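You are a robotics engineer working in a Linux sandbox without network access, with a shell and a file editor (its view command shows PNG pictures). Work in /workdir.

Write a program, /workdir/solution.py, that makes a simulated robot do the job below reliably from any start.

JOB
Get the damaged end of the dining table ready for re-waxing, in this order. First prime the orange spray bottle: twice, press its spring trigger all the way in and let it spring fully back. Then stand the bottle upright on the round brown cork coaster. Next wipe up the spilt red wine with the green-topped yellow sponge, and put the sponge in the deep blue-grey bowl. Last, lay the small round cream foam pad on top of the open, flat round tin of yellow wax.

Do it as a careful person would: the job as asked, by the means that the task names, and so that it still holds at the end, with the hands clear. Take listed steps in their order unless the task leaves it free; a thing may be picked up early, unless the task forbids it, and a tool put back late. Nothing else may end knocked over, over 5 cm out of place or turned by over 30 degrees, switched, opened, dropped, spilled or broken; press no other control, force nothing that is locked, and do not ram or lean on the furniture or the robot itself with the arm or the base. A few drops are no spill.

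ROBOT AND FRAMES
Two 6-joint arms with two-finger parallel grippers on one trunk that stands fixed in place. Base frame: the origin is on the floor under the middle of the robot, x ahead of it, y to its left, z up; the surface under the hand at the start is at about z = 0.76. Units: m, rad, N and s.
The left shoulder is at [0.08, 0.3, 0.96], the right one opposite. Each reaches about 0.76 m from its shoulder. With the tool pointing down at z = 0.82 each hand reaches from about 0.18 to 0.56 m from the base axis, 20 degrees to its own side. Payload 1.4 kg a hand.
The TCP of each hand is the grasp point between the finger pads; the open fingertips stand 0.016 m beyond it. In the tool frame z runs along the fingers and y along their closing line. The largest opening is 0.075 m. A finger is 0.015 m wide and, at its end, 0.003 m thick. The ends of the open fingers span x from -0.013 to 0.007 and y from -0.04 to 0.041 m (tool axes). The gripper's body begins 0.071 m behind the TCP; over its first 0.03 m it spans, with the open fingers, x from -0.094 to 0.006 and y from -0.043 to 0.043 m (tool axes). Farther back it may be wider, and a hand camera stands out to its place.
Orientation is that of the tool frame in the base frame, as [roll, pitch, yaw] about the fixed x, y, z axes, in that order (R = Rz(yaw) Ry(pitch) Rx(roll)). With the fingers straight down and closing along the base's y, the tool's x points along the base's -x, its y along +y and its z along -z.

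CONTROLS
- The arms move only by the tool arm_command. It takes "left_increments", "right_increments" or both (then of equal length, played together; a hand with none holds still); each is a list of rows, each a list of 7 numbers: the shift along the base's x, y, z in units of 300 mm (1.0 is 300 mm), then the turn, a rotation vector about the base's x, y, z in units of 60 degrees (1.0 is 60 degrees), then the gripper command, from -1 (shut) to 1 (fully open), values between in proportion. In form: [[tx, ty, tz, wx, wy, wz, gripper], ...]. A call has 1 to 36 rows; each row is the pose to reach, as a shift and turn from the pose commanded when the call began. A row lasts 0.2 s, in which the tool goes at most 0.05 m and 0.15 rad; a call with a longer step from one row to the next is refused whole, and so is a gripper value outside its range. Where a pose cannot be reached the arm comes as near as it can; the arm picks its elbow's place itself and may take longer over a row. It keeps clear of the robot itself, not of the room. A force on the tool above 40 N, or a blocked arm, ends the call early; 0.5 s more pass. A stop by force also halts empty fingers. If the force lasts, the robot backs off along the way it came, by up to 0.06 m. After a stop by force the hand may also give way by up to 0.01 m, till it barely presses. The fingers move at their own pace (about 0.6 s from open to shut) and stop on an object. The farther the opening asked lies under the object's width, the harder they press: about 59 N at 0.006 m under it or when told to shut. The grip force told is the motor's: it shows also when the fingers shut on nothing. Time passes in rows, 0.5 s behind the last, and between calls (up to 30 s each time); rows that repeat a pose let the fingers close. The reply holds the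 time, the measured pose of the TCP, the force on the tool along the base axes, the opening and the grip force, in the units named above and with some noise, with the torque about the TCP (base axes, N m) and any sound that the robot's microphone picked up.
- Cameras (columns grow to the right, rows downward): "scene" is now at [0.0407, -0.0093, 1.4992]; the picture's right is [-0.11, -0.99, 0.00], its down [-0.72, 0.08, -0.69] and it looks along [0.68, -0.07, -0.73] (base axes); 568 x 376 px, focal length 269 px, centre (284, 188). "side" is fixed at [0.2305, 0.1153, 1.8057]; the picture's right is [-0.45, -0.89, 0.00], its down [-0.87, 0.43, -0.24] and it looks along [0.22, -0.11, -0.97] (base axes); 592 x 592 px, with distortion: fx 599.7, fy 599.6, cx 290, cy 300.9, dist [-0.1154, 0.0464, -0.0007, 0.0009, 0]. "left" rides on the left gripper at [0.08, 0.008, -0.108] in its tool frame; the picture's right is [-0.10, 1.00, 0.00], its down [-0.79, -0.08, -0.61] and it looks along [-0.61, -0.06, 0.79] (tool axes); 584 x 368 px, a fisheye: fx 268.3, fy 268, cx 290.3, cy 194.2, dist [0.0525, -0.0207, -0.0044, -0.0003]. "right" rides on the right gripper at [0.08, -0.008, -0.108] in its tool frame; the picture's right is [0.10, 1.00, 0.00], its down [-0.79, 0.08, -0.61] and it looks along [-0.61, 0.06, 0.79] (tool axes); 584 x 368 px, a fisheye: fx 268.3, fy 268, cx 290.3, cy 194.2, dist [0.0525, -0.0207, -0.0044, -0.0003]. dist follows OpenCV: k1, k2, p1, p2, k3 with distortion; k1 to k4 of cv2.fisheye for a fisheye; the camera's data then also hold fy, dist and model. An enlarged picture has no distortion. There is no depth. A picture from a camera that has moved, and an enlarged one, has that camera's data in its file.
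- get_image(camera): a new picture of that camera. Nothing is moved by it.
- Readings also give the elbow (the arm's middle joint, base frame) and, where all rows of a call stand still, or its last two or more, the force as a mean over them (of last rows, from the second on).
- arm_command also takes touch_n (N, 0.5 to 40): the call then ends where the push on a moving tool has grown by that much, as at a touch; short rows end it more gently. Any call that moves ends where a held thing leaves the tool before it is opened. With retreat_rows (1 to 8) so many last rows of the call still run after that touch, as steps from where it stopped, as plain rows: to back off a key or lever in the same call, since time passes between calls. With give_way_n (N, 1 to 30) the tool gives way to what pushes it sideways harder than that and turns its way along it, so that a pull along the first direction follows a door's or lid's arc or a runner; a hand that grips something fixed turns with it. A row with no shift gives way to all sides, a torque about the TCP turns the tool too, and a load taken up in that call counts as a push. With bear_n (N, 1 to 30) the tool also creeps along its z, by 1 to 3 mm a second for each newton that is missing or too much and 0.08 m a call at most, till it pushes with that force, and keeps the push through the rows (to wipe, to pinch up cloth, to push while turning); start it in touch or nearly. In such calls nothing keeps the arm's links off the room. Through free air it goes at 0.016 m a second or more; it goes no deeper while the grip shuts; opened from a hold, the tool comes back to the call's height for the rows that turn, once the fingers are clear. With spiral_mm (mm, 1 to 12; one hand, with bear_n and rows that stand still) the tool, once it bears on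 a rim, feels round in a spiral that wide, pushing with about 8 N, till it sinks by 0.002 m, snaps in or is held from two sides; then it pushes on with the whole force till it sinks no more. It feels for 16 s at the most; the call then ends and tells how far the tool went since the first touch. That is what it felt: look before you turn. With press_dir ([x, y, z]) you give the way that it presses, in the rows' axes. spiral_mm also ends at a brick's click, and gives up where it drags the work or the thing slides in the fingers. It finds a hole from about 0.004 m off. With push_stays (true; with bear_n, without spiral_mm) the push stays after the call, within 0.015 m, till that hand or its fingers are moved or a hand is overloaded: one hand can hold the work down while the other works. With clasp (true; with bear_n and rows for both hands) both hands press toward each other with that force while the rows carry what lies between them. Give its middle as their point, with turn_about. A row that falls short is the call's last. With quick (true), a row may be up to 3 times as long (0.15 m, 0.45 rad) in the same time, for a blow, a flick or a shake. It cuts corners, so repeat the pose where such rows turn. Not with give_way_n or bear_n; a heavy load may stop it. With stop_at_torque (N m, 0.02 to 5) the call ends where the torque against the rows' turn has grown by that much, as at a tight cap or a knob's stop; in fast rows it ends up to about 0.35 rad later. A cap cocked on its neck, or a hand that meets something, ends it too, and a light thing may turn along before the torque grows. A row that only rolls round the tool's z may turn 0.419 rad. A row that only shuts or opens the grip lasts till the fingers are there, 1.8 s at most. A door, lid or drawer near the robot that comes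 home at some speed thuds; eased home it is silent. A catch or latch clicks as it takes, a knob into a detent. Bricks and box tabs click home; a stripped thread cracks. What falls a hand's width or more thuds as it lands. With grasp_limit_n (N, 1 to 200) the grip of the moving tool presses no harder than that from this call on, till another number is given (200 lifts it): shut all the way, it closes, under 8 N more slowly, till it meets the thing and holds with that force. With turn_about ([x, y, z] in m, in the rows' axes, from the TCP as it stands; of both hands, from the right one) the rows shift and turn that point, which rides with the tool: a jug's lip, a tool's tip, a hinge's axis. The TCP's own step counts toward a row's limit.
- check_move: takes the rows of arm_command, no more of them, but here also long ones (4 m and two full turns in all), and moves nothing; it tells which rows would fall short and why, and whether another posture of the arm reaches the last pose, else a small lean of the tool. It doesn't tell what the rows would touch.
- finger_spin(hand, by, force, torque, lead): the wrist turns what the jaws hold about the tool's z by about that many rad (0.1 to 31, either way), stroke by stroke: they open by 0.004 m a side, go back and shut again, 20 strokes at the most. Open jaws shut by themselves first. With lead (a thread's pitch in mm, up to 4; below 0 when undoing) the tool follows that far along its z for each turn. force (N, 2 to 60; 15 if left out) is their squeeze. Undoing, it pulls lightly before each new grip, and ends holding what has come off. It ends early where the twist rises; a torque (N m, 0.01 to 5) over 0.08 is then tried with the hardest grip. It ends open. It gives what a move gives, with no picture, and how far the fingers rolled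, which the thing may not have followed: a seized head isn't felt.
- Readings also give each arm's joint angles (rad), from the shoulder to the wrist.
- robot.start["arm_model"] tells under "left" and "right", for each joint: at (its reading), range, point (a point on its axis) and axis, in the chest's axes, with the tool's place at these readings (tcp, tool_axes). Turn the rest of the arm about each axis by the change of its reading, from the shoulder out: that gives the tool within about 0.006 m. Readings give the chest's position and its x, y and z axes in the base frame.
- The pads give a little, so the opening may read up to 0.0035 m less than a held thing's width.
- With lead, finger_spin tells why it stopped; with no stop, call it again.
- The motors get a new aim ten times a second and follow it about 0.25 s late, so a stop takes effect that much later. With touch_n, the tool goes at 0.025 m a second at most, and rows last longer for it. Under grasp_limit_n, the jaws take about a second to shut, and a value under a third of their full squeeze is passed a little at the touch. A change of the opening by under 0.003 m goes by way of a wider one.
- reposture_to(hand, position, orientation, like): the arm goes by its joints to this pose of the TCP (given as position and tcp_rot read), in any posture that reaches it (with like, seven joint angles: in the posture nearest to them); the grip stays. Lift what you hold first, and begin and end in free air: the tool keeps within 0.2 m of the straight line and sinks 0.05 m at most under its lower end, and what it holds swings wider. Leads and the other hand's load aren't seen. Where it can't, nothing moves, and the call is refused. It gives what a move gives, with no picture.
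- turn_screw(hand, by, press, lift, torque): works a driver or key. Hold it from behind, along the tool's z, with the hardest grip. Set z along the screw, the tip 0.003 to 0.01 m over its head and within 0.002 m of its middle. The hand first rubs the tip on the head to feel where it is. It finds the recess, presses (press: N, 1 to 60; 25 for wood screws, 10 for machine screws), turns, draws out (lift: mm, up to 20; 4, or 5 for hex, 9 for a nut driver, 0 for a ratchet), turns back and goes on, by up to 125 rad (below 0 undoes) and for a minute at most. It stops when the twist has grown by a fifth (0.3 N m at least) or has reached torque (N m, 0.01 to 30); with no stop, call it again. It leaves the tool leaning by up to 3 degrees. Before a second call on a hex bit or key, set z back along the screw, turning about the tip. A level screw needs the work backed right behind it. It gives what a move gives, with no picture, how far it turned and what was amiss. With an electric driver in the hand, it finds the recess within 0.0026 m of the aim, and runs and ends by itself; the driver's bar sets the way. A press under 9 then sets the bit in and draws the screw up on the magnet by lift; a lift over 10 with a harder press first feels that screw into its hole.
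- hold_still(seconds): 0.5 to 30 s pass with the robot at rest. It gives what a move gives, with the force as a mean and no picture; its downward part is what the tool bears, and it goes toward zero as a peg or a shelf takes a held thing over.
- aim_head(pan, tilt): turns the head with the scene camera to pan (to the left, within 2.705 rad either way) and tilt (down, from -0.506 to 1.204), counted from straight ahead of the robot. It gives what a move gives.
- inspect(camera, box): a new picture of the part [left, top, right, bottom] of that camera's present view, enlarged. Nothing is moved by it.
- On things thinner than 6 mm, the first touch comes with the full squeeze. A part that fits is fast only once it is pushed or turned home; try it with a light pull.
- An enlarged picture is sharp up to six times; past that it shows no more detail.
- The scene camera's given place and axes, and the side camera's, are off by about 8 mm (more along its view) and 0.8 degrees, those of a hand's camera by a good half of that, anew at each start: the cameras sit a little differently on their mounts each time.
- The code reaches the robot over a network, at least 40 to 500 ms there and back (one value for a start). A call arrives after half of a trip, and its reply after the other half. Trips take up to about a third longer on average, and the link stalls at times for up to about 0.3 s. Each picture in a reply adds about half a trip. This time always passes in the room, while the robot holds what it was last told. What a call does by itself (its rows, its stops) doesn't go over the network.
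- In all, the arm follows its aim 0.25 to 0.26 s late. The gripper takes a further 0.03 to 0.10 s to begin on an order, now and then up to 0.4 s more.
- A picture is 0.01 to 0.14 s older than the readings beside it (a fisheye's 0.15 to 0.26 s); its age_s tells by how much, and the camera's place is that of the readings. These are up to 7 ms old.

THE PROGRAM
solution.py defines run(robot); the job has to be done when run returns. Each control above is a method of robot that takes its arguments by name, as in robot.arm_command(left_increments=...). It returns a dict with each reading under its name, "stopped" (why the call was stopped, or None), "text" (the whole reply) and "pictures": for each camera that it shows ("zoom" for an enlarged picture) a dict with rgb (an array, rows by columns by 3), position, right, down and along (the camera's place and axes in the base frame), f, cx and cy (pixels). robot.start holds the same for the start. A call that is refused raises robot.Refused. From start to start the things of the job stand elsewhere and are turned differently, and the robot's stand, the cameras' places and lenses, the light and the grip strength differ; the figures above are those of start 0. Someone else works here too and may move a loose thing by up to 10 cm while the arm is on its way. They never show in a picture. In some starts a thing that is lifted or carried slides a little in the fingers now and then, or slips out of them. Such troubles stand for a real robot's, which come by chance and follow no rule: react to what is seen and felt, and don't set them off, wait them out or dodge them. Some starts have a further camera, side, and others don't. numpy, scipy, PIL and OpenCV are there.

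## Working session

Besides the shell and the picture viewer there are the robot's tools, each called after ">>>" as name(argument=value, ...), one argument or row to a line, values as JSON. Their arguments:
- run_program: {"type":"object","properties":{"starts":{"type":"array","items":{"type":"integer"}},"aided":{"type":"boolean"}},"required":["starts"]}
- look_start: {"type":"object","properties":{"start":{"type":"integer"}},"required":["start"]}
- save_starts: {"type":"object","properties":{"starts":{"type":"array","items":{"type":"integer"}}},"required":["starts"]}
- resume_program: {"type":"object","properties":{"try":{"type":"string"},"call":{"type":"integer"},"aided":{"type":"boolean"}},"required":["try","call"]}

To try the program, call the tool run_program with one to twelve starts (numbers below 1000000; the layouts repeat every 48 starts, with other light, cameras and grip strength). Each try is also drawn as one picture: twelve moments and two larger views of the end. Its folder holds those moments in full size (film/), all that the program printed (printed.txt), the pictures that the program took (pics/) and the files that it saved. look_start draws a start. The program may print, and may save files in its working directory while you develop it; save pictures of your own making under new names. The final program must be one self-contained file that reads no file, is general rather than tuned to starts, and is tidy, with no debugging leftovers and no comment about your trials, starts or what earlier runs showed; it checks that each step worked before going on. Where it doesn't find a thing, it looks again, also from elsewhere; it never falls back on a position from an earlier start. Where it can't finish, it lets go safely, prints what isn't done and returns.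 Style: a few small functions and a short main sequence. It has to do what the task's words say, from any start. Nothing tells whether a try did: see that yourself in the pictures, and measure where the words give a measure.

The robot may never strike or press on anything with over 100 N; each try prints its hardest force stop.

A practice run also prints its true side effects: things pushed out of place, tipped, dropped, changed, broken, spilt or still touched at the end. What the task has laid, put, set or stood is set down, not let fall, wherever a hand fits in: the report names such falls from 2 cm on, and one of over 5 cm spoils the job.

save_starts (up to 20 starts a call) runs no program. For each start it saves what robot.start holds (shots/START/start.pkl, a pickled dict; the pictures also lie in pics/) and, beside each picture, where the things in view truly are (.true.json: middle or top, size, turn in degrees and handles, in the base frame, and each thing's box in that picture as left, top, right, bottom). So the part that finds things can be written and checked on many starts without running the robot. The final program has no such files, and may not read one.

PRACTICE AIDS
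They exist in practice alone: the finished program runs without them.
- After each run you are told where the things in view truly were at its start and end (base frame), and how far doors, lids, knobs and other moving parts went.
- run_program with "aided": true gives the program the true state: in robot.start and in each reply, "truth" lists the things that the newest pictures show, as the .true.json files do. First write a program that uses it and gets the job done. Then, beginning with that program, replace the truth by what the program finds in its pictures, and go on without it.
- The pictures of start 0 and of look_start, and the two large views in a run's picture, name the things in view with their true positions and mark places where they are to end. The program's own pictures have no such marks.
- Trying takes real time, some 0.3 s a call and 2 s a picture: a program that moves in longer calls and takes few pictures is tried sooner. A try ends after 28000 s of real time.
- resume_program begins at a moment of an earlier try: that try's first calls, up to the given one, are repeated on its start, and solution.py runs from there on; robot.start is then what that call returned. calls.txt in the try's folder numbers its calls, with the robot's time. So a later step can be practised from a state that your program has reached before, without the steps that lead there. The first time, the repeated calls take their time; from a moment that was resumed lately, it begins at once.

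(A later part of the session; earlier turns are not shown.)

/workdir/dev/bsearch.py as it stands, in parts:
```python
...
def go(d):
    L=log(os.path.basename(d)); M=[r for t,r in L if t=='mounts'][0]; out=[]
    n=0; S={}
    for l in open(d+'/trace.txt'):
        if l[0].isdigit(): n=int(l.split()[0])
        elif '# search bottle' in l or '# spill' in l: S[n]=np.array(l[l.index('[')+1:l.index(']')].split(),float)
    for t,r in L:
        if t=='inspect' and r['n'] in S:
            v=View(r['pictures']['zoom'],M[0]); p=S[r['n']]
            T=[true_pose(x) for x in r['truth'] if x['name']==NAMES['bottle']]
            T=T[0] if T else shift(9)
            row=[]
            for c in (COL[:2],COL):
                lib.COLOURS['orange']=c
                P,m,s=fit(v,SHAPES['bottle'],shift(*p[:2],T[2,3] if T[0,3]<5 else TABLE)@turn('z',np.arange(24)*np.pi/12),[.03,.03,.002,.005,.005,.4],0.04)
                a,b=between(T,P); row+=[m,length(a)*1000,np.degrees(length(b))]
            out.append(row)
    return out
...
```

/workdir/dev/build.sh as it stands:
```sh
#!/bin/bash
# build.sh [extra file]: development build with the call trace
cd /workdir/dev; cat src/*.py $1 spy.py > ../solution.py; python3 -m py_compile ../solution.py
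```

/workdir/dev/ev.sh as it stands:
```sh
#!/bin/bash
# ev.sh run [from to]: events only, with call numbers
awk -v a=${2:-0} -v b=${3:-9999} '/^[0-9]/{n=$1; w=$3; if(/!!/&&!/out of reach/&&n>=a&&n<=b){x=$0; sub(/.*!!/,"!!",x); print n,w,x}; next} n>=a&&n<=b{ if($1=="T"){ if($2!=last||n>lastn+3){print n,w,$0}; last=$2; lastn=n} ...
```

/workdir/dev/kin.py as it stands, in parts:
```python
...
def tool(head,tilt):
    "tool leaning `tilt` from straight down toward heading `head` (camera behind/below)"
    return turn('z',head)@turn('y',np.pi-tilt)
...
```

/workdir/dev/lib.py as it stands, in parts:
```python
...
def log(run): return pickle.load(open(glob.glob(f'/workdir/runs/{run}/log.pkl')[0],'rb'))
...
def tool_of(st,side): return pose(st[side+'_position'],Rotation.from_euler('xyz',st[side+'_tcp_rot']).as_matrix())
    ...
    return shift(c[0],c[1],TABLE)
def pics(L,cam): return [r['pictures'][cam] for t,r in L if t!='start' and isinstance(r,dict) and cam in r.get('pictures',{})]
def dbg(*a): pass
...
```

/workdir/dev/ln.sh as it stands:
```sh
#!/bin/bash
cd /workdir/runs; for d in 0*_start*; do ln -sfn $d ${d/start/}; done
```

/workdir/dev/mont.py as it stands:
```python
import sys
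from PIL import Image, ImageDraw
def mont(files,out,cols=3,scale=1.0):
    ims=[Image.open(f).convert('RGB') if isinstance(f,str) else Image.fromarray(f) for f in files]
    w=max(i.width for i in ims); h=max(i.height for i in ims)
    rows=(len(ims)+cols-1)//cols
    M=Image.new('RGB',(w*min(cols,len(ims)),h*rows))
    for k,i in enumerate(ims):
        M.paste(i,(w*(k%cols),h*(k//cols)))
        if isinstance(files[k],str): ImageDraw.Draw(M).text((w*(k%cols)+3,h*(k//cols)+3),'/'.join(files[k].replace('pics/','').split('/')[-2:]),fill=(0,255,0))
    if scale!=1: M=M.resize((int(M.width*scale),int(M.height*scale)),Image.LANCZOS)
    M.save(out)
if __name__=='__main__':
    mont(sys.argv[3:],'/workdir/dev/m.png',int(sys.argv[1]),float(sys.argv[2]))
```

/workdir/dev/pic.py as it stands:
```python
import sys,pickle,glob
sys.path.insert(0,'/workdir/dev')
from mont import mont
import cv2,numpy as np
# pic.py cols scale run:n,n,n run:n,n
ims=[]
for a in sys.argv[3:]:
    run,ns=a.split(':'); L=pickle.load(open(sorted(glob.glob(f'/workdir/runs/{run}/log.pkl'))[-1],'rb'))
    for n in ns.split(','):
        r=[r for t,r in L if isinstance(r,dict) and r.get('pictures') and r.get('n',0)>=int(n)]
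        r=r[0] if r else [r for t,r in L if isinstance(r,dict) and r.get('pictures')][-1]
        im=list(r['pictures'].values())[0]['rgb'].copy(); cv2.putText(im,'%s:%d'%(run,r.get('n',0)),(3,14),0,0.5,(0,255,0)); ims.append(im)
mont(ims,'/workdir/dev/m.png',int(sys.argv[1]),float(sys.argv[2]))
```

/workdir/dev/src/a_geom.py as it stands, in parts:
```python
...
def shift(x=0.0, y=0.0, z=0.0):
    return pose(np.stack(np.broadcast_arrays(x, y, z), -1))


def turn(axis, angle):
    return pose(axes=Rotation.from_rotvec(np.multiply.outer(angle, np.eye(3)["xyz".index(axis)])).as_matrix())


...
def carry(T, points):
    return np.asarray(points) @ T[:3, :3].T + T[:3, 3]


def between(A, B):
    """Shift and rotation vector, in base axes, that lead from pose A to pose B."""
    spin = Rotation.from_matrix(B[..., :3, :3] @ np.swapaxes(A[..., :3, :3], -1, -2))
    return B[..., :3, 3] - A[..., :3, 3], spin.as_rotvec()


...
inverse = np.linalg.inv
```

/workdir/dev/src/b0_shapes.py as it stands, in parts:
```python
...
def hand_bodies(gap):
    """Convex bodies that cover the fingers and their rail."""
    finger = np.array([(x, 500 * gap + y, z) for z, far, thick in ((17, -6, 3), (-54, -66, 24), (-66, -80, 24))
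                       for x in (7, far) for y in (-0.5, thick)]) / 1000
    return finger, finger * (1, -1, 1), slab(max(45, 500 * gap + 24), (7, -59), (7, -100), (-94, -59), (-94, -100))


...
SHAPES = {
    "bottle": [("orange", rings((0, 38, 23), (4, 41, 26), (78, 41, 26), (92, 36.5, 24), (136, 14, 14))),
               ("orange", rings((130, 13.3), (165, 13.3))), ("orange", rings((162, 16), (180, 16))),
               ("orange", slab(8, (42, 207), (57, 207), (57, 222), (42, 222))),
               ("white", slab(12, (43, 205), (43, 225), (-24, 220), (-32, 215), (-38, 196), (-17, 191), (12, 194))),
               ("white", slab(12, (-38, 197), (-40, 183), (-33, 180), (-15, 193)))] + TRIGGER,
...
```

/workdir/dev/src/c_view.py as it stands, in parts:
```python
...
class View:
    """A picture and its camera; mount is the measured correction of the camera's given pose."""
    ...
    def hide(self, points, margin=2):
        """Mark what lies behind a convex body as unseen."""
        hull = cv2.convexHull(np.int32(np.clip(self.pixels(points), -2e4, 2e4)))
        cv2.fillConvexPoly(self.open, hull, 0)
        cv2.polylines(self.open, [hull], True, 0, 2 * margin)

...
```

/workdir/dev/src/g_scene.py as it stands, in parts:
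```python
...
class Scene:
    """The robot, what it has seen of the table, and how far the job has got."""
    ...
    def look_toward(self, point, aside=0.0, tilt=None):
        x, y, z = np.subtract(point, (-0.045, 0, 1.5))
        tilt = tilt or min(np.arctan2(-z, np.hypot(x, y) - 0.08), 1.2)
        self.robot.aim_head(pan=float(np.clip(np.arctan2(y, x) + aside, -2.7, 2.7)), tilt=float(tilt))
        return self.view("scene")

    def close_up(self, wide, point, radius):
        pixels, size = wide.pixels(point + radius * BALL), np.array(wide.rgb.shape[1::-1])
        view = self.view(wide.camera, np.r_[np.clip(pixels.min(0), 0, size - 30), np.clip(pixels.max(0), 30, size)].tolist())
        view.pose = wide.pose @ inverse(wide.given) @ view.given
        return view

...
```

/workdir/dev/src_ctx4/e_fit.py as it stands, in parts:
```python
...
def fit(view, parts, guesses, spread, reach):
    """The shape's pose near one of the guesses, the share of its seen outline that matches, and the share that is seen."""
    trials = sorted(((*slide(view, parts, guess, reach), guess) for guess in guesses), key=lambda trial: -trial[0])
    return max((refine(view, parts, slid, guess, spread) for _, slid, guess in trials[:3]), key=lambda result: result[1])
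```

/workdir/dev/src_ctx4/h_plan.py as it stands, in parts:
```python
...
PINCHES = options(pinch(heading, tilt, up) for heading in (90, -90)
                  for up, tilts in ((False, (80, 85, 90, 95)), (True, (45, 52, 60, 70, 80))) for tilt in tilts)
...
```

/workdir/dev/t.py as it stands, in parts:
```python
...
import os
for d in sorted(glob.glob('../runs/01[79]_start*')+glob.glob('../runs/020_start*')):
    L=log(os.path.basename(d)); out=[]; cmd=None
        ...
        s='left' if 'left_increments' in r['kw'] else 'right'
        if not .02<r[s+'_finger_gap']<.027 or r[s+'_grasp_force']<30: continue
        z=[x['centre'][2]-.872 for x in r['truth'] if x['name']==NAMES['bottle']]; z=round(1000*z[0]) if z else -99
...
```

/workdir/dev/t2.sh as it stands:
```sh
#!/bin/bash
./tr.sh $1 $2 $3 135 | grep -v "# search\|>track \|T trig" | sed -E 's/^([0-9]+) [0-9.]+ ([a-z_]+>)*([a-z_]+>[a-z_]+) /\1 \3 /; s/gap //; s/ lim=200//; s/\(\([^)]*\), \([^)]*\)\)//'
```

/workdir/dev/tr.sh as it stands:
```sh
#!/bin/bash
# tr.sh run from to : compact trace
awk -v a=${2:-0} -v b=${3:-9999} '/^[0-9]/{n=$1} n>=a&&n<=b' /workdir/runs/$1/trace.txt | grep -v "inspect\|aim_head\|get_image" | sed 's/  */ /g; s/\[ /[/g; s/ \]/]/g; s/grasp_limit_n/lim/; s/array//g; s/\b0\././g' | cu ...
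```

>>> run_program(
  starts=[175,177,178,180,181,182,183,184],
  aided=true,
)

```text
start 175: the program ran to its end; ended at 334 s after 211 calls; force stops 0; side effects: none; picture: runs/021_start175/film.png
truly, at the start (base frame, m): small spray bottle trigger middle [0.38, 0.21, 0.94], turned to -0.0 degrees (shut 0.0, open 20.0); small spray bottle middle [0.409, 0.201, 0.872], turned -17.0 degrees; coaster top [0.613, 0.288, 0.766], turned -169.0 degrees; sponge middle [0.37, -0.063, 0.776]; slop bowl middle [0.371, -0.252, 0.803], turned 177.0 degrees; round foam wax pad middle [0.602, -0.089, 0.772]; furniture wax tin middle [0.66, 0.077, 0.771], turned 51.0 degrees; wax tin lid middle [0.43, -0.42, 0.764], turned 180.0 degrees; pepper mill middle [0.595, -0.22, 0.85], turned -180.0 degrees; coaster middle [0.613, 0.288, 0.763], turned -169.0 degrees; butter dish lid middle [0.615, -0.4, 0.796], turned -90.0 degrees; butter dish middle [0.615, -0.4, 0.768], turned -90.0 degrees; salt shaker middle [0.655, -0.24, 0.804], turned -180.0 degrees; remote off button middle [0.75, -0.358, 0.77], slid to -0.0 (shut 0.0, open 0.002); remote dim button middle [0.75, -0.381, 0.77], slid to -0.0 (shut 0.0, open 0.002); candle remote middle [0.75, -0.38, 0.764], turned -180.0 degrees
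truly, at the end (base frame, m): small spray bottle trigger middle [0.573, 0.301, 0.946], turned to -0.0 degrees (shut 0.0, open 20.0); small spray bottle middle [0.602, 0.293, 0.878], turned -16.0 degrees; coaster top [0.613, 0.288, 0.766], turned -169.0 degrees; sponge middle [0.372, -0.256, 0.797]; slop bowl middle [0.371, -0.252, 0.803], turned 177.0 degrees; round foam wax pad middle [0.657, 0.077, 0.792]; furniture wax tin middle [0.66, 0.077, 0.771], turned 51.0 degrees
truly, parts that move: small spray bottle trigger turns from 0 (shut) to 20 (open) degrees: -0 at the start, -0 to 20 on the way, -0 at the end; remote off button slides from 0 (shut) to 2 (open) mm: -0 at the start, -0 to -0 on the way, -0 at the end; remote dim button slides from 0 (shut) to 2 (open) mm: -0 at the start, -0 to -0 on the way, -0 at the end; remote on button slides from 0 (shut) to 2 (open) mm: -0 at the start, -0 to -0 on the way, -0 at the end
The job is done.

start 177: the program ran to its end; ended at 571 s after 270 calls; force stops 0; side effects: none; picture: runs/021_start177/film.png
truly, at the start (base frame, m): small spray bottle trigger middle [0.406, 0.22, 0.94], turned to -0.0 degrees (shut 0.0, open 20.0); small spray bottle middle [0.409, 0.189, 0.872], turned -84.0 degrees; coaster top [0.659, 0.24, 0.766], turned -162.0 degrees; sponge middle [0.396, -0.079, 0.776]; slop bowl middle [0.454, -0.292, 0.803], turned 151.0 degrees; round foam wax pad middle [0.685, -0.1, 0.772]; furniture wax tin middle [0.638, 0.026, 0.771], turned -149.0 degrees; wax tin lid middle [0.48, -0.47, 0.764], turned 180.0 degrees; pepper mill middle [0.645, -0.27, 0.85], turned -180.0 degrees; coaster middle [0.659, 0.24, 0.763], turned -162.0 degrees; butter dish lid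 middle [0.665, -0.45, 0.796], turned -90.0 degrees; salt shaker middle [0.705, -0.29, 0.804], turned -180.0 degrees; butter dish middle [0.665, -0.45, 0.768], turned -90.0 degrees; soup spoon middle [0.79, -0.19, 0.769], turned -88.0 degrees; remote off button middle [0.8, -0.408, 0.77], slid to -0.0 (shut 0.0, open 0.002); remote dim button middle [0.8, -0.431, 0.77], slid to -0.0 (shut 0.0, open 0.002)
truly, at the end (base frame, m): small spray bottle trigger middle [0.62, 0.26, 0.946], turned to -0.0 degrees (shut 0.0, open 20.0); small spray bottle middle [0.646, 0.244, 0.878], turned -30.0 degrees; coaster top [0.659, 0.24, 0.766], turned -162.0 degrees; sponge middle [0.459, -0.294, 0.797]; slop bowl middle [0.454, -0.292, 0.803], turned 151.0 degrees; round foam wax pad middle [0.636, 0.023, 0.792]; furniture wax tin middle [0.638, 0.026, 0.771], turned -149.0 degrees
truly, parts that move: small spray bottle trigger turns from 0 (shut) to 20 (open) degrees: -0 at the start, -0 to 20 on the way, -0 at the end; remote off button slides from 0 (shut) to 2 (open) mm: -0 at the start, -0 to -0 on the way, -0 at the end; remote dim button slides from 0 (shut) to 2 (open) mm: -0 at the start, -0 to -0 on the way, -0 at the end
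Trying to prime the bottle: the bottle is no longer where it was seen
Trying to prime the bottle: the bottle is no longer where it was seen
Trying to prime the bottle: the bottle is no longer where it was seen
Trying to prime the bottle: the bottle is no longer where it was seen
The job is done.

start 178: the program ran to its end; ended at 572 s after 329 calls; force stops 0; side effects: none; picture: runs/021_start178/film.png
truly, at the start (base frame, m): small spray bottle middle [0.557, 0.276, 0.872], turned -127.0 degrees; coaster top [0.729, 0.093, 0.766], turned -59.0 degrees; sponge middle [0.359, 0.024, 0.776]; slop bowl middle [0.274, -0.141, 0.803], turned -52.0 degrees; round foam wax pad middle [0.478, -0.14, 0.772]; furniture wax tin middle [0.573, -0.013, 0.771], turned 13.0 degrees; butter dish lid middle [0.293, -0.364, 0.796], turned -135.0 degrees; butter dish middle [0.293, -0.364, 0.768], turned -135.0 degrees; pepper mill middle [0.407, -0.223, 0.85], turned 135.0 degrees; salt shaker middle [0.435, -0.279, 0.804], turned 135.0 degrees; remote off button middle [0.418, -0.43, 0.77], slid to -0.0 (shut 0.0, open 0.002); wax tin lid middle [0.148, -0.247, 0.764], turned 135.0 degrees; remote dim button middle [0.402, -0.446, 0.77], slid to -0.0 (shut 0.0, open 0.002); candle remote middle [0.403, -0.445, 0.764], turned 135.0 degrees; remote on button middle [0.386, -0.462, 0.77], slid to -0.0 (shut 0.0, open 0.002); soup spoon middle [0.566, -0.269, 0.769], turned -133.0 degrees
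truly, at the end (base frame, m): small spray bottle middle [0.741, 0.091, 0.878], turned 165.0 degrees; coaster top [0.729, 0.093, 0.766], turned -59.0 degrees; sponge middle [0.275, -0.148, 0.797]; slop bowl middle [0.274, -0.141, 0.803], turned -52.0 degrees; round foam wax pad middle [0.578, -0.012, 0.792]; furniture wax tin middle [0.573, -0.013, 0.771], turned 13.0 degrees
truly, parts that move: remote off button slides from 0 (shut) to 2 (open) mm: -0 at the start, -0 to -0 on the way, -0 at the end; remote dim button slides from 0 (shut) to 2 (open) mm: -0 at the start, -0 to -0 on the way, -0 at the end; remote on button slides from 0 (shut) to 2 (open) mm: -0 at the start, -0 to -0 on the way, -0 at the end; small spray bottle trigger turns from 0 (shut) to 20 (open) degrees: -0 at the start, -0 to 20 on the way, -0 at the end
Trying to stand the bottle on the coaster: stopped in row 34 (left hand): the arm was blocked; the commanded pose is now the measured one
Trying to stand the bottle on the coaster: stopped in row 1 (left hand): the arm was blocked; the commanded pose is now the measured one
The job is done.

start 180: the program ran to its end; ended at 350 s after 226 calls; force stops 0; side effects: none; picture: runs/021_start180/film.png
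truly, at the start (base frame, m): small spray bottle trigger middle [0.457, 0.132, 0.94], turned to -0.0 degrees (shut 0.0, open 20.0); small spray bottle middle [0.428, 0.121, 0.872], turned -159.0 degrees; coaster top [0.624, 0.199, 0.766], turned 160.0 degrees; sponge middle [0.427, -0.108, 0.776]; slop bowl middle [0.422, -0.276, 0.803], turned -94.0 degrees; round foam wax pad middle [0.621, -0.135, 0.772]; furniture wax tin middle [0.587, -0.01, 0.771], turned 79.0 degrees; pepper mill middle [0.595, -0.27, 0.85], turned -180.0 degrees; wax tin lid middle [0.43, -0.47, 0.764], turned 180.0 degrees; salt shaker middle [0.655, -0.29, 0.804], turned -180.0 degrees; butter dish lid middle [0.615, -0.45, 0.796], turned -90.0 degrees; coaster middle [0.624, 0.199, 0.763], turned 160.0 degrees; butter dish middle [0.615, -0.45, 0.768], turned -90.0 degrees; soup spoon middle [0.74, -0.19, 0.769], turned -88.0 degrees; remote off button middle [0.75, -0.408, 0.77], slid to -0.0 (shut 0.0, open 0.002); remote dim button middle [0.75, -0.431, 0.77], slid to -0.0 (shut 0.0, open 0.002)
truly, at the end (base frame, m): small spray bottle middle [0.627, 0.199, 0.878], turned 180.0 degrees; coaster top [0.624, 0.199, 0.766], turned 160.0 degrees; sponge middle [0.425, -0.278, 0.797]; slop bowl middle [0.422, -0.276, 0.803], turned -94.0 degrees; round foam wax pad middle [0.588, -0.008, 0.792]; furniture wax tin middle [0.587, -0.01, 0.771], turned 79.0 degrees
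truly, parts that move: small spray bottle trigger turns from 0 (shut) to 20 (open) degrees: -0 at the start, -0 to 20 on the way, -0 at the end; remote off button slides from 0 (shut) to 2 (open) mm: -0 at the start, -0 to -0 on the way, -0 at the end; remote dim button slides from 0 (shut) to 2 (open) mm: -0 at the start, -0 to -0 on the way, -0 at the end; remote on button slides from 0 (shut) to 2 (open) mm: -0 at the start, -0 to -0 on the way, -0 at the end
The job is done.

start 181: the program ran to its end; ended at 374 s after 232 calls; force stops 0; side effects: none; picture: runs/021_start181/film.png
truly, at the start (base frame, m): small spray bottle trigger middle [0.417, 0.201, 0.94], turned to -0.0 degrees (shut 0.0, open 20.0); small spray bottle middle [0.408, 0.231, 0.872], turned 106.0 degrees; coaster top [0.618, 0.25, 0.766], turned 167.0 degrees; sponge middle [0.361, -0.079, 0.776]; slop bowl middle [0.4, -0.251, 0.803], turned 64.0 degrees; round foam wax pad middle [0.636, -0.106, 0.772]; furniture wax tin middle [0.674, 0.091, 0.771], turned 71.0 degrees; wax tin lid middle [0.43, -0.42, 0.764], turned 180.0 degrees; coaster middle [0.618, 0.25, 0.763], turned 167.0 degrees; pepper mill middle [0.595, -0.22, 0.85], turned -180.0 degrees; butter dish lid middle [0.615, -0.4, 0.796], turned -90.0 degrees; butter dish middle [0.615, -0.4, 0.768], turned -90.0 degrees; salt shaker middle [0.655, -0.24, 0.804], turned -180.0 degrees; water jug middle [0.81, 0.26, 0.865], turned 20.0 degrees; candle remote middle [0.75, -0.38, 0.764], turned -180.0 degrees; soup spoon middle [0.74, -0.14, 0.769], turned -88.0 degrees
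truly, at the end (base frame, m): small spray bottle trigger middle [0.651, 0.234, 0.946], turned to -0.0 degrees (shut 0.0, open 20.0); small spray bottle middle [0.621, 0.242, 0.878], turned 166.0 degrees; coaster top [0.618, 0.25, 0.766], turned 167.0 degrees; sponge middle [0.4, -0.253, 0.796]; slop bowl middle [0.4, -0.251, 0.803], turned 64.0 degrees; round foam wax pad middle [0.677, 0.089, 0.792]; furniture wax tin middle [0.674, 0.091, 0.771], turned 71.0 degrees
truly, parts that move: small spray bottle trigger turns from 0 (shut) to 20 (open) degrees: -0 at the start, -0 to 20 on the way, -0 at the end; remote off button slides from 0 (shut) to 2 (open) mm: -0 at the start, -0 to -0 on the way, -0 at the end
The job is done.

start 182: the program ran to its end; ended at 500 s after 282 calls; force stops 0; side effects: spray tipped; spray on the floor; sponge was laid on the spill, not wiped over it; picture: runs/021_start182/film.png
truly, at the start (base frame, m): small spray bottle trigger middle [0.331, 0.15, 0.94], turned to -0.0 degrees (shut 0.0, open 20.0); small spray bottle middle [0.337, 0.12, 0.872], turned -79.0 degrees; coaster top [0.61, 0.137, 0.766], turned -30.0 degrees; sponge middle [0.478, -0.102, 0.776]; slop bowl middle [0.413, -0.283, 0.803], turned 66.0 degrees; round foam wax pad middle [0.632, -0.141, 0.772]; furniture wax tin middle [0.66, 0.0, 0.771], turned 2.0 degrees; pepper mill middle [0.595, -0.27, 0.85], turned -180.0 degrees; wax tin lid middle [0.43, -0.47, 0.764], turned 180.0 degrees; salt shaker middle [0.655, -0.29, 0.804], turned -180.0 degrees; butter dish lid middle [0.615, -0.45, 0.796], turned -90.0 degrees; butter dish middle [0.615, -0.45, 0.768], turned -90.0 degrees; coaster middle [0.61, 0.137, 0.763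], turned -30.0 degrees; soup spoon middle [0.74, -0.19, 0.769], turned -88.0 degrees; remote off button middle [0.75, -0.408, 0.77], slid to -0.0 (shut 0.0, open 0.002); remote dim button middle [0.75, -0.431, 0.77], slid to -0.0 (shut 0.0, open 0.002)
truly, at the end (base frame, m): small spray bottle trigger middle [0.619, 0.155, 0.016], turned to -0.0 degrees (shut 0.0, open 20.0); small spray bottle middle [0.583, 0.09, 0.022], turned -53.0 degrees; coaster top [0.61, 0.137, 0.766], turned -30.0 degrees; sponge middle [0.478, -0.102, 0.776]; slop bowl middle [0.413, -0.283, 0.803], turned 66.0 degrees; round foam wax pad middle [0.632, -0.141, 0.772]; furniture wax tin middle [0.66, 0.0, 0.771], turned 2.0 degrees
truly, parts that move: small spray bottle trigger turns from 0 (shut) to 20 (open) degrees: -0 at the start, -0 to 20 on the way, -0 at the end; remote off button slides from 0 (shut) to 2 (open) mm: -0 at the start, -0 to -0 on the way, -0 at the end; remote dim button slides from 0 (shut) to 2 (open) mm: -0 at the start, -0 to -0 on the way, -0 at the end
Trying to stand the bottle on the coaster: the bottle was not found
Trying to stand the bottle on the coaster: the bottle was not found
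Trying to stand the bottle on the coaster: the bottle was not found
Trying to stand the bottle on the coaster: the bottle was not found
Trying to stand the bottle on the coaster: the bottle was not found
Trying to stand the bottle on the coaster: the bottle was not found
Not done: stand the bottle on the coaster; find the spill; wipe up the wine; put the sponge in the bowl; lay the pad on the tin; leave the bottle standing on the coaster

start 183: the program ran to its end; ended at 413 s after 196 calls; force stops 0; side effects: spray tipped; spray on the floor; spray was dropped, not set down; sponge was laid on the spill, not wiped over it; picture: runs/021_start183/film.png
truly, at the start (base frame, m): small spray bottle trigger middle [0.364, 0.242, 0.94], turned to -0.0 degrees (shut 0.0, open 20.0); small spray bottle middle [0.387, 0.221, 0.872], turned -43.0 degrees; coaster top [0.633, 0.192, 0.766], turned -107.0 degrees; sponge middle [0.361, -0.067, 0.776]; slop bowl middle [0.4, -0.238, 0.803], turned 18.0 degrees; round foam wax pad middle [0.652, -0.102, 0.772]; furniture wax tin middle [0.597, 0.058, 0.771], turned -162.0 degrees; wax tin lid middle [0.43, -0.42, 0.764], turned 180.0 degrees; pepper mill middle [0.595, -0.22, 0.85], turned -180.0 degrees; butter dish lid middle [0.615, -0.4, 0.796], turned -90.0 degrees; butter dish middle [0.615, -0.4, 0.768], turned -90.0 degrees; salt shaker middle [0.655, -0.24, 0.804], turned -180.0 degrees; coaster middle [0.633, 0.192, 0.763], turned -107.0 degrees; remote off button middle [0.75, -0.358, 0.77], slid to -0.0 (shut 0.0, open 0.002); remote dim button middle [0.75, -0.381, 0.77], slid to -0.0 (shut 0.0, open 0.002); candle remote middle [0.75, -0.38, 0.764], turned -180.0 degrees
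truly, at the end (base frame, m): small spray bottle trigger middle [-0.142, 0.394, 0.016], turned to -0.0 degrees (shut 0.0, open 20.0); small spray bottle middle [-0.209, 0.425, 0.022], turned 90.0 degrees; coaster top [0.633, 0.192, 0.766], turned -107.0 degrees; sponge middle [0.361, -0.067, 0.776]; slop bowl middle [0.4, -0.238, 0.803], turned 18.0 degrees; round foam wax pad middle [0.652, -0.102, 0.772]; furniture wax tin middle [0.597, 0.058, 0.771], turned -162.0 degrees
truly, parts that move: small spray bottle trigger turns from 0 (shut) to 20 (open) degrees: -0 at the start, -0 to 20 on the way, -0 at the end; remote off button slides from 0 (shut) to 2 (open) mm: -0 at the start, -0 to -0 on the way, -0 at the end; remote dim button slides from 0 (shut) to 2 (open) mm: -0 at the start, -0 to -0 on the way, -0 at the end; remote on button slides from 0 (shut) to 2 (open) mm: -0 at the start, -0 to -0 on the way, -0 at the end
Trying to stand the bottle on the coaster: the bottle was not found
Trying to stand the bottle on the coaster: the bottle was not found
Trying to stand the bottle on the coaster: the bottle was not found
Trying to stand the bottle on the coaster: the bottle was not found
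Trying to stand the bottle on the coaster: the bottle was not found
Trying to stand the bottle on the coaster: the bottle was not found
Not done: stand the bottle on the coaster; find the spill; wipe up the wine; put the sponge in the bowl; lay the pad on the tin; leave the bottle standing on the coaster

start 184: the program ran to its end; ended at 426 s after 256 calls; force stops 0; side effects: none; picture: runs/021_start184/film.png
truly, at the start (base frame, m): small spray bottle trigger middle [0.363, -0.207, 0.94], turned to -0.0 degrees (shut 0.0, open 20.0); small spray bottle middle [0.347, -0.181, 0.872], turned 120.0 degrees; coaster top [0.519, -0.314, 0.766], turned 157.0 degrees; sponge middle [0.291, -0.44, 0.776]; slop bowl middle [0.075, -0.519, 0.803], turned 128.0 degrees; round foam wax pad middle [0.4, -0.527, 0.772]; furniture wax tin middle [0.44, -0.419, 0.771], turned 144.0 degrees; coaster middle [0.519, -0.314, 0.763], turned 157.0 degrees; water jug middle [0.721, -0.424, 0.865], turned -25.0 degrees; pepper mill middle [0.23, -0.612, 0.85], turned 135.0 degrees; soup spoon middle [0.389, -0.658, 0.769], turned -133.0 degrees; salt shaker middle [0.258, -0.668, 0.804], turned 135.0 degrees; soup spoon middle [0.431, -0.7, 0.769], turned -135.0 degrees
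truly, at the end (base frame, m): small spray bottle middle [0.521, -0.321, 0.878], turned 178.0 degrees; coaster top [0.519, -0.314, 0.766], turned 157.0 degrees; sponge middle [0.069, -0.527, 0.798]; slop bowl middle [0.075, -0.519, 0.803], turned 128.0 degrees; round foam wax pad middle [0.436, -0.418, 0.792]; furniture wax tin middle [0.44, -0.419, 0.771], turned 144.0 degrees
truly, parts that move: small spray bottle trigger turns from 0 (shut) to 20 (open) degrees: -0 at the start, -0 to 20 on the way, -0 at the end; remote off button slides from 0 (shut) to 2 (open) mm: -0 at the start, -0 to -0 on the way, -0 at the end; remote dim button slides from 0 (shut) to 2 (open) mm: -0 at the start, -0 to -0 on the way, -0 at the end
The job is done.
```

```bash
cd /workdir/dev; ./ln.sh; ./ev.sh 021_182 38 125 | cut -c1-100; echo; ./ev.sh 021_183 38 56| cut -c1-100; ./t2.sh 021_183 58 72 | cut -c1-100
```

```text
40 # direct [6.431 3.479]
40 # relay .125 [.338 .111 .76]
43 # direct [. .]
43 # grip bottle left 82 [[-.418 -.052 1.999 .743 .552 .823]]
47 # moved bottle [-. -. .]
49 # track bottle [.006 -.003 .009] [3. -. -1.] .485 .728
53 # track bottle [-.002 .004 .002] [1. -2. .] .579 .722
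58 reach_for>pick_up>jaws T bot [.34, .121, .873] -80.0 1
62 # bring .102 [[-.479 -.152 2.113 .565 .353 .455]] [.004 .001 .011]
72 # direct [.06 3.127]
72 # grip bottle left 14 [[-1.09 .293 2.162 .845 -.901 1.485]]
77 # moved bottle [.001 .001 -.001]
80 # track bottle [-. -.01 .002] [-1. -2. -2.] .808 .859
83 # track bottle [.001 .001 .001] [1. -2. -.] .801 .878
86 prime_bottle>press>jaws !! ['heard: click']
86 prime_bottle>press>jaws T bot [.328, .127, .874] -61.0 3
87 # press .047 True
89 prime_bottle>press>jaws T bot [.324, .131, .873] -61.0 1
90 prime_bottle>press>jaws !! ['heard: click']
90 prime_bottle>press>jaws T bot [.325, .131, .875] -60.0 5
91 # press .045 True
93 prime_bottle>press>jaws T bot [.323, .133, .875] -60.0 4
99 prime_bottle>withdraw>travel !! ['heard: thud, thud']
120 # anchor sponge [.024 -.001 .01] .981 1.0

39 # direct [. .221]
39 # grip bottle left 15 [[-.749 .336 2.193 .71 -1.047 1.563]]
44 # moved bottle [-. .001 -.]
47 # track bottle [-.004 .002 -.009] [-1. 2. -.] .905 .909
51 # track bottle [.001 -. .] [1. -. 1.] .879 .901
53 prime_bottle>press>jaws !! ['heard: click']
53 prime_bottle>press>jaws T bot [.379, .228, .874] -44.0 3
54 # press .048 True
56 prime_bottle>press>jaws T bot [.377, .227, .874] -44.0 3
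58 press>jaws L n2 d[. -. .] p[.38 .228 .914] F[.5 -1.8 .6] .0477/22.8 lim=26
 # press .048 True
60 press>jaws L n2 d[. . .] p[.379 .229 .915] F[.6 -1.5 .6] .0749/.2
 T bot [.375, .228, .875] -43.0 4
61 settle>line L n4 d[-. . -12.] p[.378 .23 .907] F[-1.1 1.4 2.3] .0749/.2 
 T bot [.374, .229, .874] -43.0 3
62 settle>line L n1 d[1. -1.3 -3.2] p[.377 .23 .904] F[-1.5 2.5 1.7] .0749/.3 
63 settle>line L n10 d[-29.8 -40.3 -1.] p[.35 .191 .901] F[-1.3 4.2 .5] .0749/.4 
 T bot [.357, .21, .874] -21.0 7
64 withdraw>jaws L n2 d[. -. .] p[.35 .191 .901] F[-1.1 3.6 .8] .0749/.1
65 withdraw>line L n6 d[-.9 2.8 46.] p[.347 .194 .939] F[-.6 1.4 -2.5] .0749/.8 
 T bot [.361, .215, .875] -15.0 4
 # travel 42 6.92 -.001 .016
66 withdraw>travel L n36 d[37.5 48.8 265.2] p[.387 .24 1.204] F[-.2 -1.2 -3.4] .0747/.0 !! ['heard: 
 T bot [-.209, .425, .022] 90.0 95
67 withdraw>travel L n14 d[-76.1 60.3 191.2] p[.314 .299 1.4] F[.3 -.4 .3] .0747/.0 
```

```bash
cd /workdir/dev; ./t2.sh 021_182 93 100 | cut -c1-100; cat > x_look.py <<'EOF'


def run(robot):
    scene = Scene(robot)
    arm = min(scene.arms, key=lambda a: a.tool[2, 3])
    robot.get_image(camera=arm.side)
    scene.close_up(scene.look_toward(arm.tool[:3, 3]), arm.tool[:3, 3] + [0, 0, 0.03], 0.09)
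EOF
./build.sh x_look.py
```

```text
93 press>jaws L n2 d[-. . -.] p[.326 .123 .92] F[-.2 -.9 -.4] .0748/.3
 T bot [.323, .133, .875] -60.0 4
94 settle>line L n4 d[. . -12.] p[.326 .126 .912] F[-1.1 1.3 2.1] .0750/.3 
 T bot [.322, .134, .874] -60.0 3
95 settle>line L n1 d[.6 -2.1 -3.8] p[.326 .125 .907] F[-2.5 4.7 2.5] .0750/.1 
96 settle>line L n10 d[-43.1 -26.9 .7] p[.285 .096 .908] F[.8 -2.8 -.5] .0748/.1 
 T bot [.306, .129, .872] -35.0 0
97 withdraw>jaws L n2 d[-. . .] p[.285 .096 .908] F[. -.5 .8] .0748/.1
98 withdraw>line L n6 d[.4 -.7 46.7] p[.282 .098 .946] F[.8 -2.1 -3.4] .0748/.1 
 T bot [.308, .127, .875] -35.0 4
 # travel 42 6.608 -.003 .018
99 withdraw>travel L n36 d[85.1 142. 334.2] p[.372 .237 1.278] F[.2 -2.2 -4.5] .0748/.1 !! ['heard: 
 T bot [.583, .09, .022] -53.0 95
100 withdraw>travel L n12 d[-59.1 62.2 115.7] p[.316 .3 1.397] F[-.1 -.7 -1.3] .0748/.1 
```

>>> resume_program(
  try="021_start183",
  call=62,
  aided=true,
)

```text
start 183: the program ran to its end; ended at 113 s after 4 calls; force stops 0; side effects: spray trigger is still touched; sponge was laid on the spill, not wiped over it; picture: runs/022_start183/film.png
truly, at the start (base frame, m): small spray bottle trigger middle [0.364, 0.242, 0.94], turned to -0.0 degrees (shut 0.0, open 20.0); small spray bottle middle [0.387, 0.221, 0.872], turned -43.0 degrees; coaster top [0.633, 0.192, 0.766], turned -107.0 degrees; sponge middle [0.361, -0.067, 0.776]; slop bowl middle [0.4, -0.238, 0.803], turned 18.0 degrees; round foam wax pad middle [0.652, -0.102, 0.772]; furniture wax tin middle [0.597, 0.058, 0.771], turned -162.0 degrees; wax tin lid middle [0.43, -0.42, 0.764], turned 180.0 degrees; pepper mill middle [0.595, -0.22, 0.85], turned -180.0 degrees;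 butter dish lid middle [0.615, -0.4, 0.796], turned -90.0 degrees; butter dish middle [0.615, -0.4, 0.768], turned -90.0 degrees; salt shaker middle [0.655, -0.24, 0.804], turned -180.0 degrees; coaster middle [0.633, 0.192, 0.763], turned -107.0 degrees; remote off button middle [0.75, -0.358, 0.77], slid to -0.0 (shut 0.0, open 0.002); remote dim button middle [0.75, -0.381, 0.77], slid to -0.0 (shut 0.0, open 0.002); candle remote middle [0.75, -0.38, 0.764], turned -180.0 degrees
truly, at the end (base frame, m): small spray bottle trigger middle [0.354, 0.247, 0.944], turned to -0.0 degrees (shut 0.0, open 20.0); small spray bottle middle [0.374, 0.229, 0.874], turned -43.0 degrees; coaster top [0.633, 0.192, 0.766], turned -107.0 degrees; sponge middle [0.361, -0.067, 0.776]; slop bowl middle [0.4, -0.238, 0.803], turned 18.0 degrees; round foam wax pad middle [0.652, -0.102, 0.772]; furniture wax tin middle [0.597, 0.058, 0.771], turned -162.0 degrees; coaster middle [0.633, 0.192, 0.763], turned -107.0 degrees; water jug middle [0.81, 0.26, 0.865], turned 20.0 degrees
truly, parts that move: small spray bottle trigger turns from 0 (shut) to 20 (open) degrees: -0 at the start, -0 to 20 on the way, -0 at the end; remote off button slides from 0 (shut) to 2 (open) mm: -0 at the start, -0 to -0 on the way, -0 at the end; remote dim button slides from 0 (shut) to 2 (open) mm: -0 at the start, -0 to -0 on the way, -0 at the end; remote on button slides from 0 (shut) to 2 (open) mm: -0 at the start, -0 to -0 on the way, -0 at the end
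```

>>> resume_program(
  try="021_start183",
  call=63,
  aided=true,
)

```text
start 183: the program ran to its end; ended at 116 s after 4 calls; force stops 0; side effects: spray trigger is still touched; sponge was laid on the spill, not wiped over it; picture: runs/023_start183/film.png
truly, at the start (base frame, m): small spray bottle trigger middle [0.364, 0.242, 0.94], turned to -0.0 degrees (shut 0.0, open 20.0); small spray bottle middle [0.387, 0.221, 0.872], turned -43.0 degrees; coaster top [0.633, 0.192, 0.766], turned -107.0 degrees; sponge middle [0.361, -0.067, 0.776]; slop bowl middle [0.4, -0.238, 0.803], turned 18.0 degrees; round foam wax pad middle [0.652, -0.102, 0.772]; furniture wax tin middle [0.597, 0.058, 0.771], turned -162.0 degrees; wax tin lid middle [0.43, -0.42, 0.764], turned 180.0 degrees; pepper mill middle [0.595, -0.22, 0.85], turned -180.0 degrees; butter dish lid middle [0.615, -0.4, 0.796], turned -90.0 degrees; butter dish middle [0.615, -0.4, 0.768], turned -90.0 degrees; salt shaker middle [0.655, -0.24, 0.804], turned -180.0 degrees; coaster middle [0.633, 0.192, 0.763], turned -107.0 degrees; remote off button middle [0.75, -0.358, 0.77], slid to -0.0 (shut 0.0, open 0.002); remote dim button middle [0.75, -0.381, 0.77], slid to -0.0 (shut 0.0, open 0.002); candle remote middle [0.75, -0.38, 0.764], turned -180.0 degrees
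truly, at the end (base frame, m): small spray bottle trigger middle [0.328, 0.213, 0.943], turned to -0.0 degrees (shut 0.0, open 20.0); small spray bottle middle [0.357, 0.21, 0.874], turned -21.0 degrees; coaster top [0.633, 0.192, 0.766], turned -107.0 degrees; sponge middle [0.361, -0.067, 0.776]; slop bowl middle [0.4, -0.238, 0.803], turned 18.0 degrees; round foam wax pad middle [0.652, -0.102, 0.772]; furniture wax tin middle [0.597, 0.058, 0.771], turned -162.0 degrees; coaster middle [0.633, 0.192, 0.763], turned -107.0 degrees
truly, parts that move: small spray bottle trigger turns from 0 (shut) to 20 (open) degrees: -0 at the start, -0 to -0 on the way, -0 at the end; remote off button slides from 0 (shut) to 2 (open) mm: -0 at the start, -0 to -0 on the way, -0 at the end; remote dim button slides from 0 (shut) to 2 (open) mm: -0 at the start, -0 to -0 on the way, -0 at the end
```

```bash
cd /workdir/dev; ./ln.sh; python3 pic.py 3 0.8 021_183:51,59 022_183:1,4 023_183:1,4
```

```text
(no output)
```

View /workdir/dev/m.png

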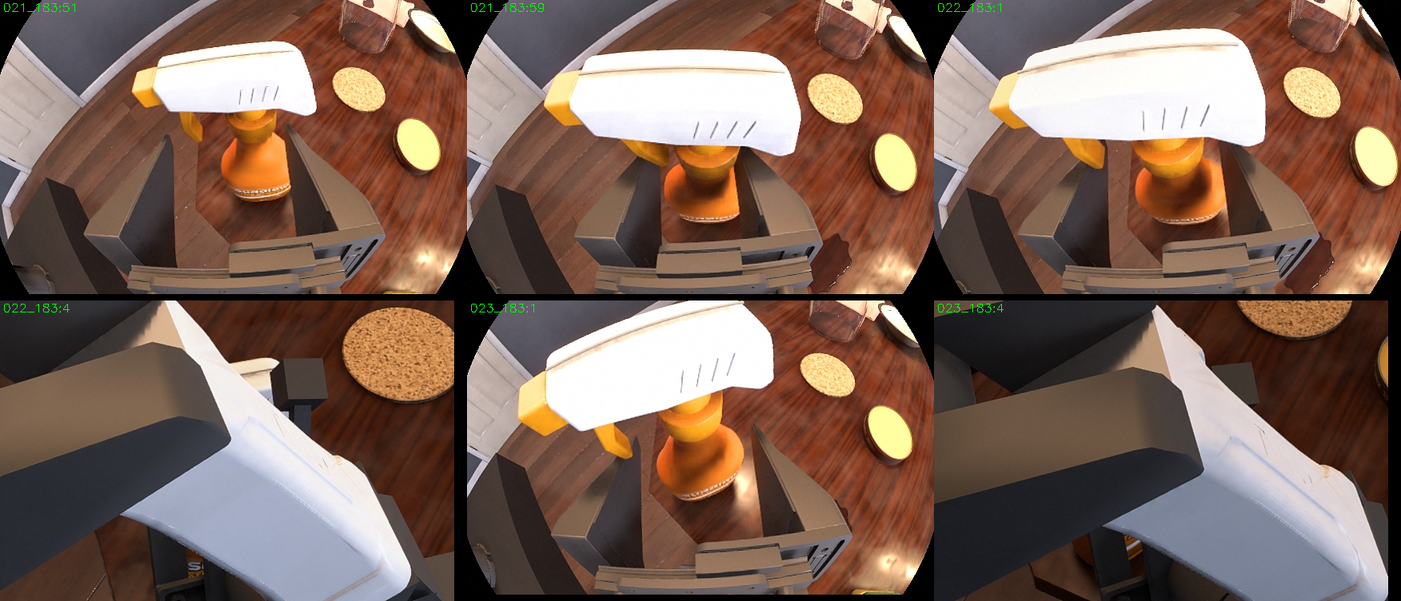

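```bash
cd /workdir/dev; export OMP_NUM_THREADS=1 OPENBLAS_NUM_THREADS=1; cat > pinchfit.py <<'EOF'
from lib import *
import os,re,multiprocessing as mp
def go(d):
    L=log(os.path.basename(d)); M=[r for t,r in L if t=='mounts'][0]; G={}; n=0; out=[]; ims=[]
    for l in open(d+'/trace.txt'):
        if l[0].isdigit(): n=int(l.split()[0])
        elif '# grip bottle' in l: G[n]=int(l.split()[4])
    for t,r in L:
        if t=='get_image' and r['stack'][-2:]==['press','peek']:
            side=r['kw']['camera']; k=G[max(n for n in G if n<r['n'])]; grip=PINCHES[0][k]
            v=View(r['pictures'][side],M[1+(side=='right')]); tool=tool_of(r['state'],side); gap=r['state'][side+'_finger_gap']
            for b in hand_bodies(gap): v.hide(carry(tool,b),3)
            about=shift(z=0.17)
            P,m,s=fit(v,SHAPES['bottle'][:-2],[tool@inverse(grip)@shift(0.007)@about@turn('y',a)@inverse(about) for a in (0,-0.09)],[.01,.01,.01,.06,.06,.08],0.015)
            mid=carry(inverse(P)@tool@inverse(grip),[0.0165,0,0.175])-[0.0165,0,0.175]
            rot=np.degrees(between(np.eye(4),inverse(P)@tool@inverse(grip))[1])
            out.append('k%d g%.0f %s %s m%.1f'%(k,gap*1000,(mid*1000).round().astype(int).tolist(),rot.round().astype(int).tolist(),m))
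    return d[8:11]+d[-3:]+' '+' | '.join(out).replace(', ',',')
with mp.Pool(2) as p: print('\n'.join(sorted(p.map(go,sorted(sum((glob.glob('../runs/'+a) for a in sys.argv[1:]),[]))),key=lambda s:int(s.split()[1][1:])%9)))
EOF
python3 pinchfit.py '01[79]_start*' '02[01]_start*'
```

```text
017144 k10 g52 [-5,2,-1] [-1,3,0] m0.7 | k10 g52 [-6,3,-2] [-1,4,0] m0.7
017145 k10 g52 [-7,-1,-2] [0,2,-1] m0.8 | k10 g52 [-7,-3,-1] [0,3,-1] m0.8
019145 k10 g53 [-6,1,-3] [0,3,-1] m0.7 | k10 g53 [-5,-1,-3] [1,4,0] m0.7
020172 k10 g49 [-7,-4,-7] [0,7,0] m0.7 | k10 g49 [-7,-7,-9] [0,8,-1] m0.7
017151 k11 g53 [-6,-3,-3] [0,2,0] m0.7 | k11 g53 [-5,-1,-6] [1,4,1] m0.5
017160 k2 g52 [-7,2,-3] [0,2,0] m0.9 | k2 g52 [-7,2,-3] [1,3,-1] m0.9
019163 k11 g53 [-6,-2,1] [-1,1,0] m0.9 | k11 g53 [-6,-2,1] [0,2,0] m0.8
019164 k11 g53 [-5,-1,0] [-1,2,1] m0.9 | k11 g53 [-5,-3,0] [0,2,1] m0.9
019165 k11 g52 [-6,-2,-1] [-1,2,-1] m0.8 | k11 g52 [-6,-4,0] [0,4,0] m0.7
020170 k11 g51 [-6,-4,-6] [1,4,0] m0.6 | k11 g47 [-8,-3,-7] [1,5,0] m0.7
020171 k2 g53 [-6,5,-2] [1,1,-1] m0.8 | k2 g52 [-6,5,-2] [1,1,-1] m0.8
021175 k11 g52 [-7,-1,-1] [0,2,0] m0.9 | k11 g52 [-7,-2,-3] [0,2,0] m0.9
021177 k11 g45 [-8,-2,-9] [1,6,-1] m0.3 | k11 g46 [-9,-2,-10] [2,7,-1] m0.3
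021178 k11 g53 [-7,3,1] [-1,1,1] m0.6 | k11 g53 [-7,2,1] [-1,1,1] m0.7
021181 k2 g53 [-6,1,-1] [0,1,0] m0.8 | k2 g52 [-6,2,-2] [0,3,0] m0.8
017156 k3 g54 [-6,3,0] [0,1,0] m0.7 | k3 g53 [-7,3,0] [1,1,0] m0.8
017158 k3 g48 [-8,-1,-7] [1,3,0] m0.7 | k3 g46 [-10,4,-7] [0,3,1] m0.8
019162 k3 g53 [-7,0,-1] [0,1,0] m0.8 | k3 g53 [-7,1,-2] [1,2,0] m0.8
020169 k12 g52 [-6,1,0] [-1,3,1] m0.9 | k12 g52 [-7,-1,1] [-1,3,-1] m0.9
020173 k12 g53 [-7,-1,1] [0,1,0] m0.9 | k12 g52 [-7,-2,0] [-1,3,-1] m0.9
017147 k5 g50 [-7,2,-1] [2,2,1] m0.8 | k5 g50 [-7,4,-2] [2,3,1] m0.8
017159 k14 g47 [-8,1,-4] [-1,7,4] m0.8 | k14 g28 [-17,0,-5] [3,-2,0] m0.3
019146 k14 g48 [-8,0,-3] [-2,6,2] m0.8 | k14 g47 [-8,0,-5] [-1,5,6] m0.8
020166 k5 g46 [-9,0,-4] [2,7,0] m0.9 | k5 g46 [-9,1,-4] [2,8,1] m0.9
020167 k14 g28 [-19,7,-4] [-1,7,1] m0.2 | k14 g28 [-19,4,-5] [0,7,0] m0.2 | k3 g52 [-6,-1,-3] [2,2,-1] m0.9
021180 k5 g50 [-7,1,-4] [1,3,3] m0.9 | k5 g50 [-7,3,-4] [1,4,4] m0.9
021182 k14 g47 [-7,-2,-3] [-2,7,0] m0.8 | k14 g45 [-7,-3,-7] [-2,8,-1] m0.8
019148 k15 g52 [-8,-1,1] [-2,2,0] m0.9 | k15 g52 [-8,-2,0] [-2,3,-1] m0.9
019161 k6 g48 [-7,2,-4] [1,5,0] m0.8 | k6 g50 [-7,3,-1] [1,4,1] m0.8
020168 k6 g53 [-7,2,0] [3,1,-1] m0.8 | k6 g52 [-7,2,0] [2,1,-1] m0.7
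021183 k15 g48 [-8,2,-4] [0,7,2] m0.9 | k15 g48 [-8,-1,-5] [0,8,2] m0.8
021184 k6 g54 [-7,2,2] [2,0,-1] m0.9 | k6 g54 [-7,2,2] [2,0,-1] m0.9
```

```bash
cd /workdir/dev; grep -A7 "^def pinch" ../runs/016_152/solution.py | tail -5; for r in ../runs/016_start*; do echo -n "${r: -3}: "; awk '/^[0-9]/{w=$3} /# grip bottle/{k=$5} /# press/{printf "[k%s g%s %s] ",k,$3*1000,substr($4,1,1); p=1} /T bot/&&w~/prime_bottle/{printf "%s/%s ",$(NF-1)+0,$NF}' $r/trace.txt | cut -c1-200; echo; done | grep .
```

```text
    corner, slope = (0.0065, 90 - tilt) if camera_up else (-0.005, 130 - tilt)
    height = 0.175 - 0.031 * np.tan(np.radians(slope))
    tool = shift(x=0.0165) @ turn("z", np.radians(heading)) @ shift(0.017, 0, height) @ axes @ shift(-corner, 0, -0.016)
    return tool, tool, max(0, slope - 35) ** 2 / 150

101: -51/1 [k11 g49 T] -48/0 -48/2 [k11 g48 T] -48/0 
144: -128/0 -128/0 [k9 g37 T] -128/0 -128/0 [k9 g39 F] -131/0 [k10 g48 T] -130/0 
145: -19/0 -19/0 [k5 g33 T] -19/0 [k5 g33 F] -18/0 -19/0 
147: 102/0 102/0 [k2 g35 T] 102/0 [k2 g31 F] 102/1 [k2 g52 T] 101/0 108/0 
151: 
152: -157/1 [k15 g48 T] -156/0 -156/2 [k15 g47 T] -156/1 -156/0 -148/4 -141/1 -139/0 
153: -6/1 [k12 g50 T] -6/0 -7/2 [k12 g50 T] -6/0 
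154: 111/1 112/1 [k5 g42 T] 111/0 111/0 [k5 g42 T] 110/0 
155: 173/0 [k3 g51 T] 173/0 173/2 [k3 g49 T] 173/1 173/0 
157: 28/1 27/1 [k6 g41 T] 27/0 25/2 [k6 g40 T] 26/2 26/1 9/1 9/1 1/0 
```

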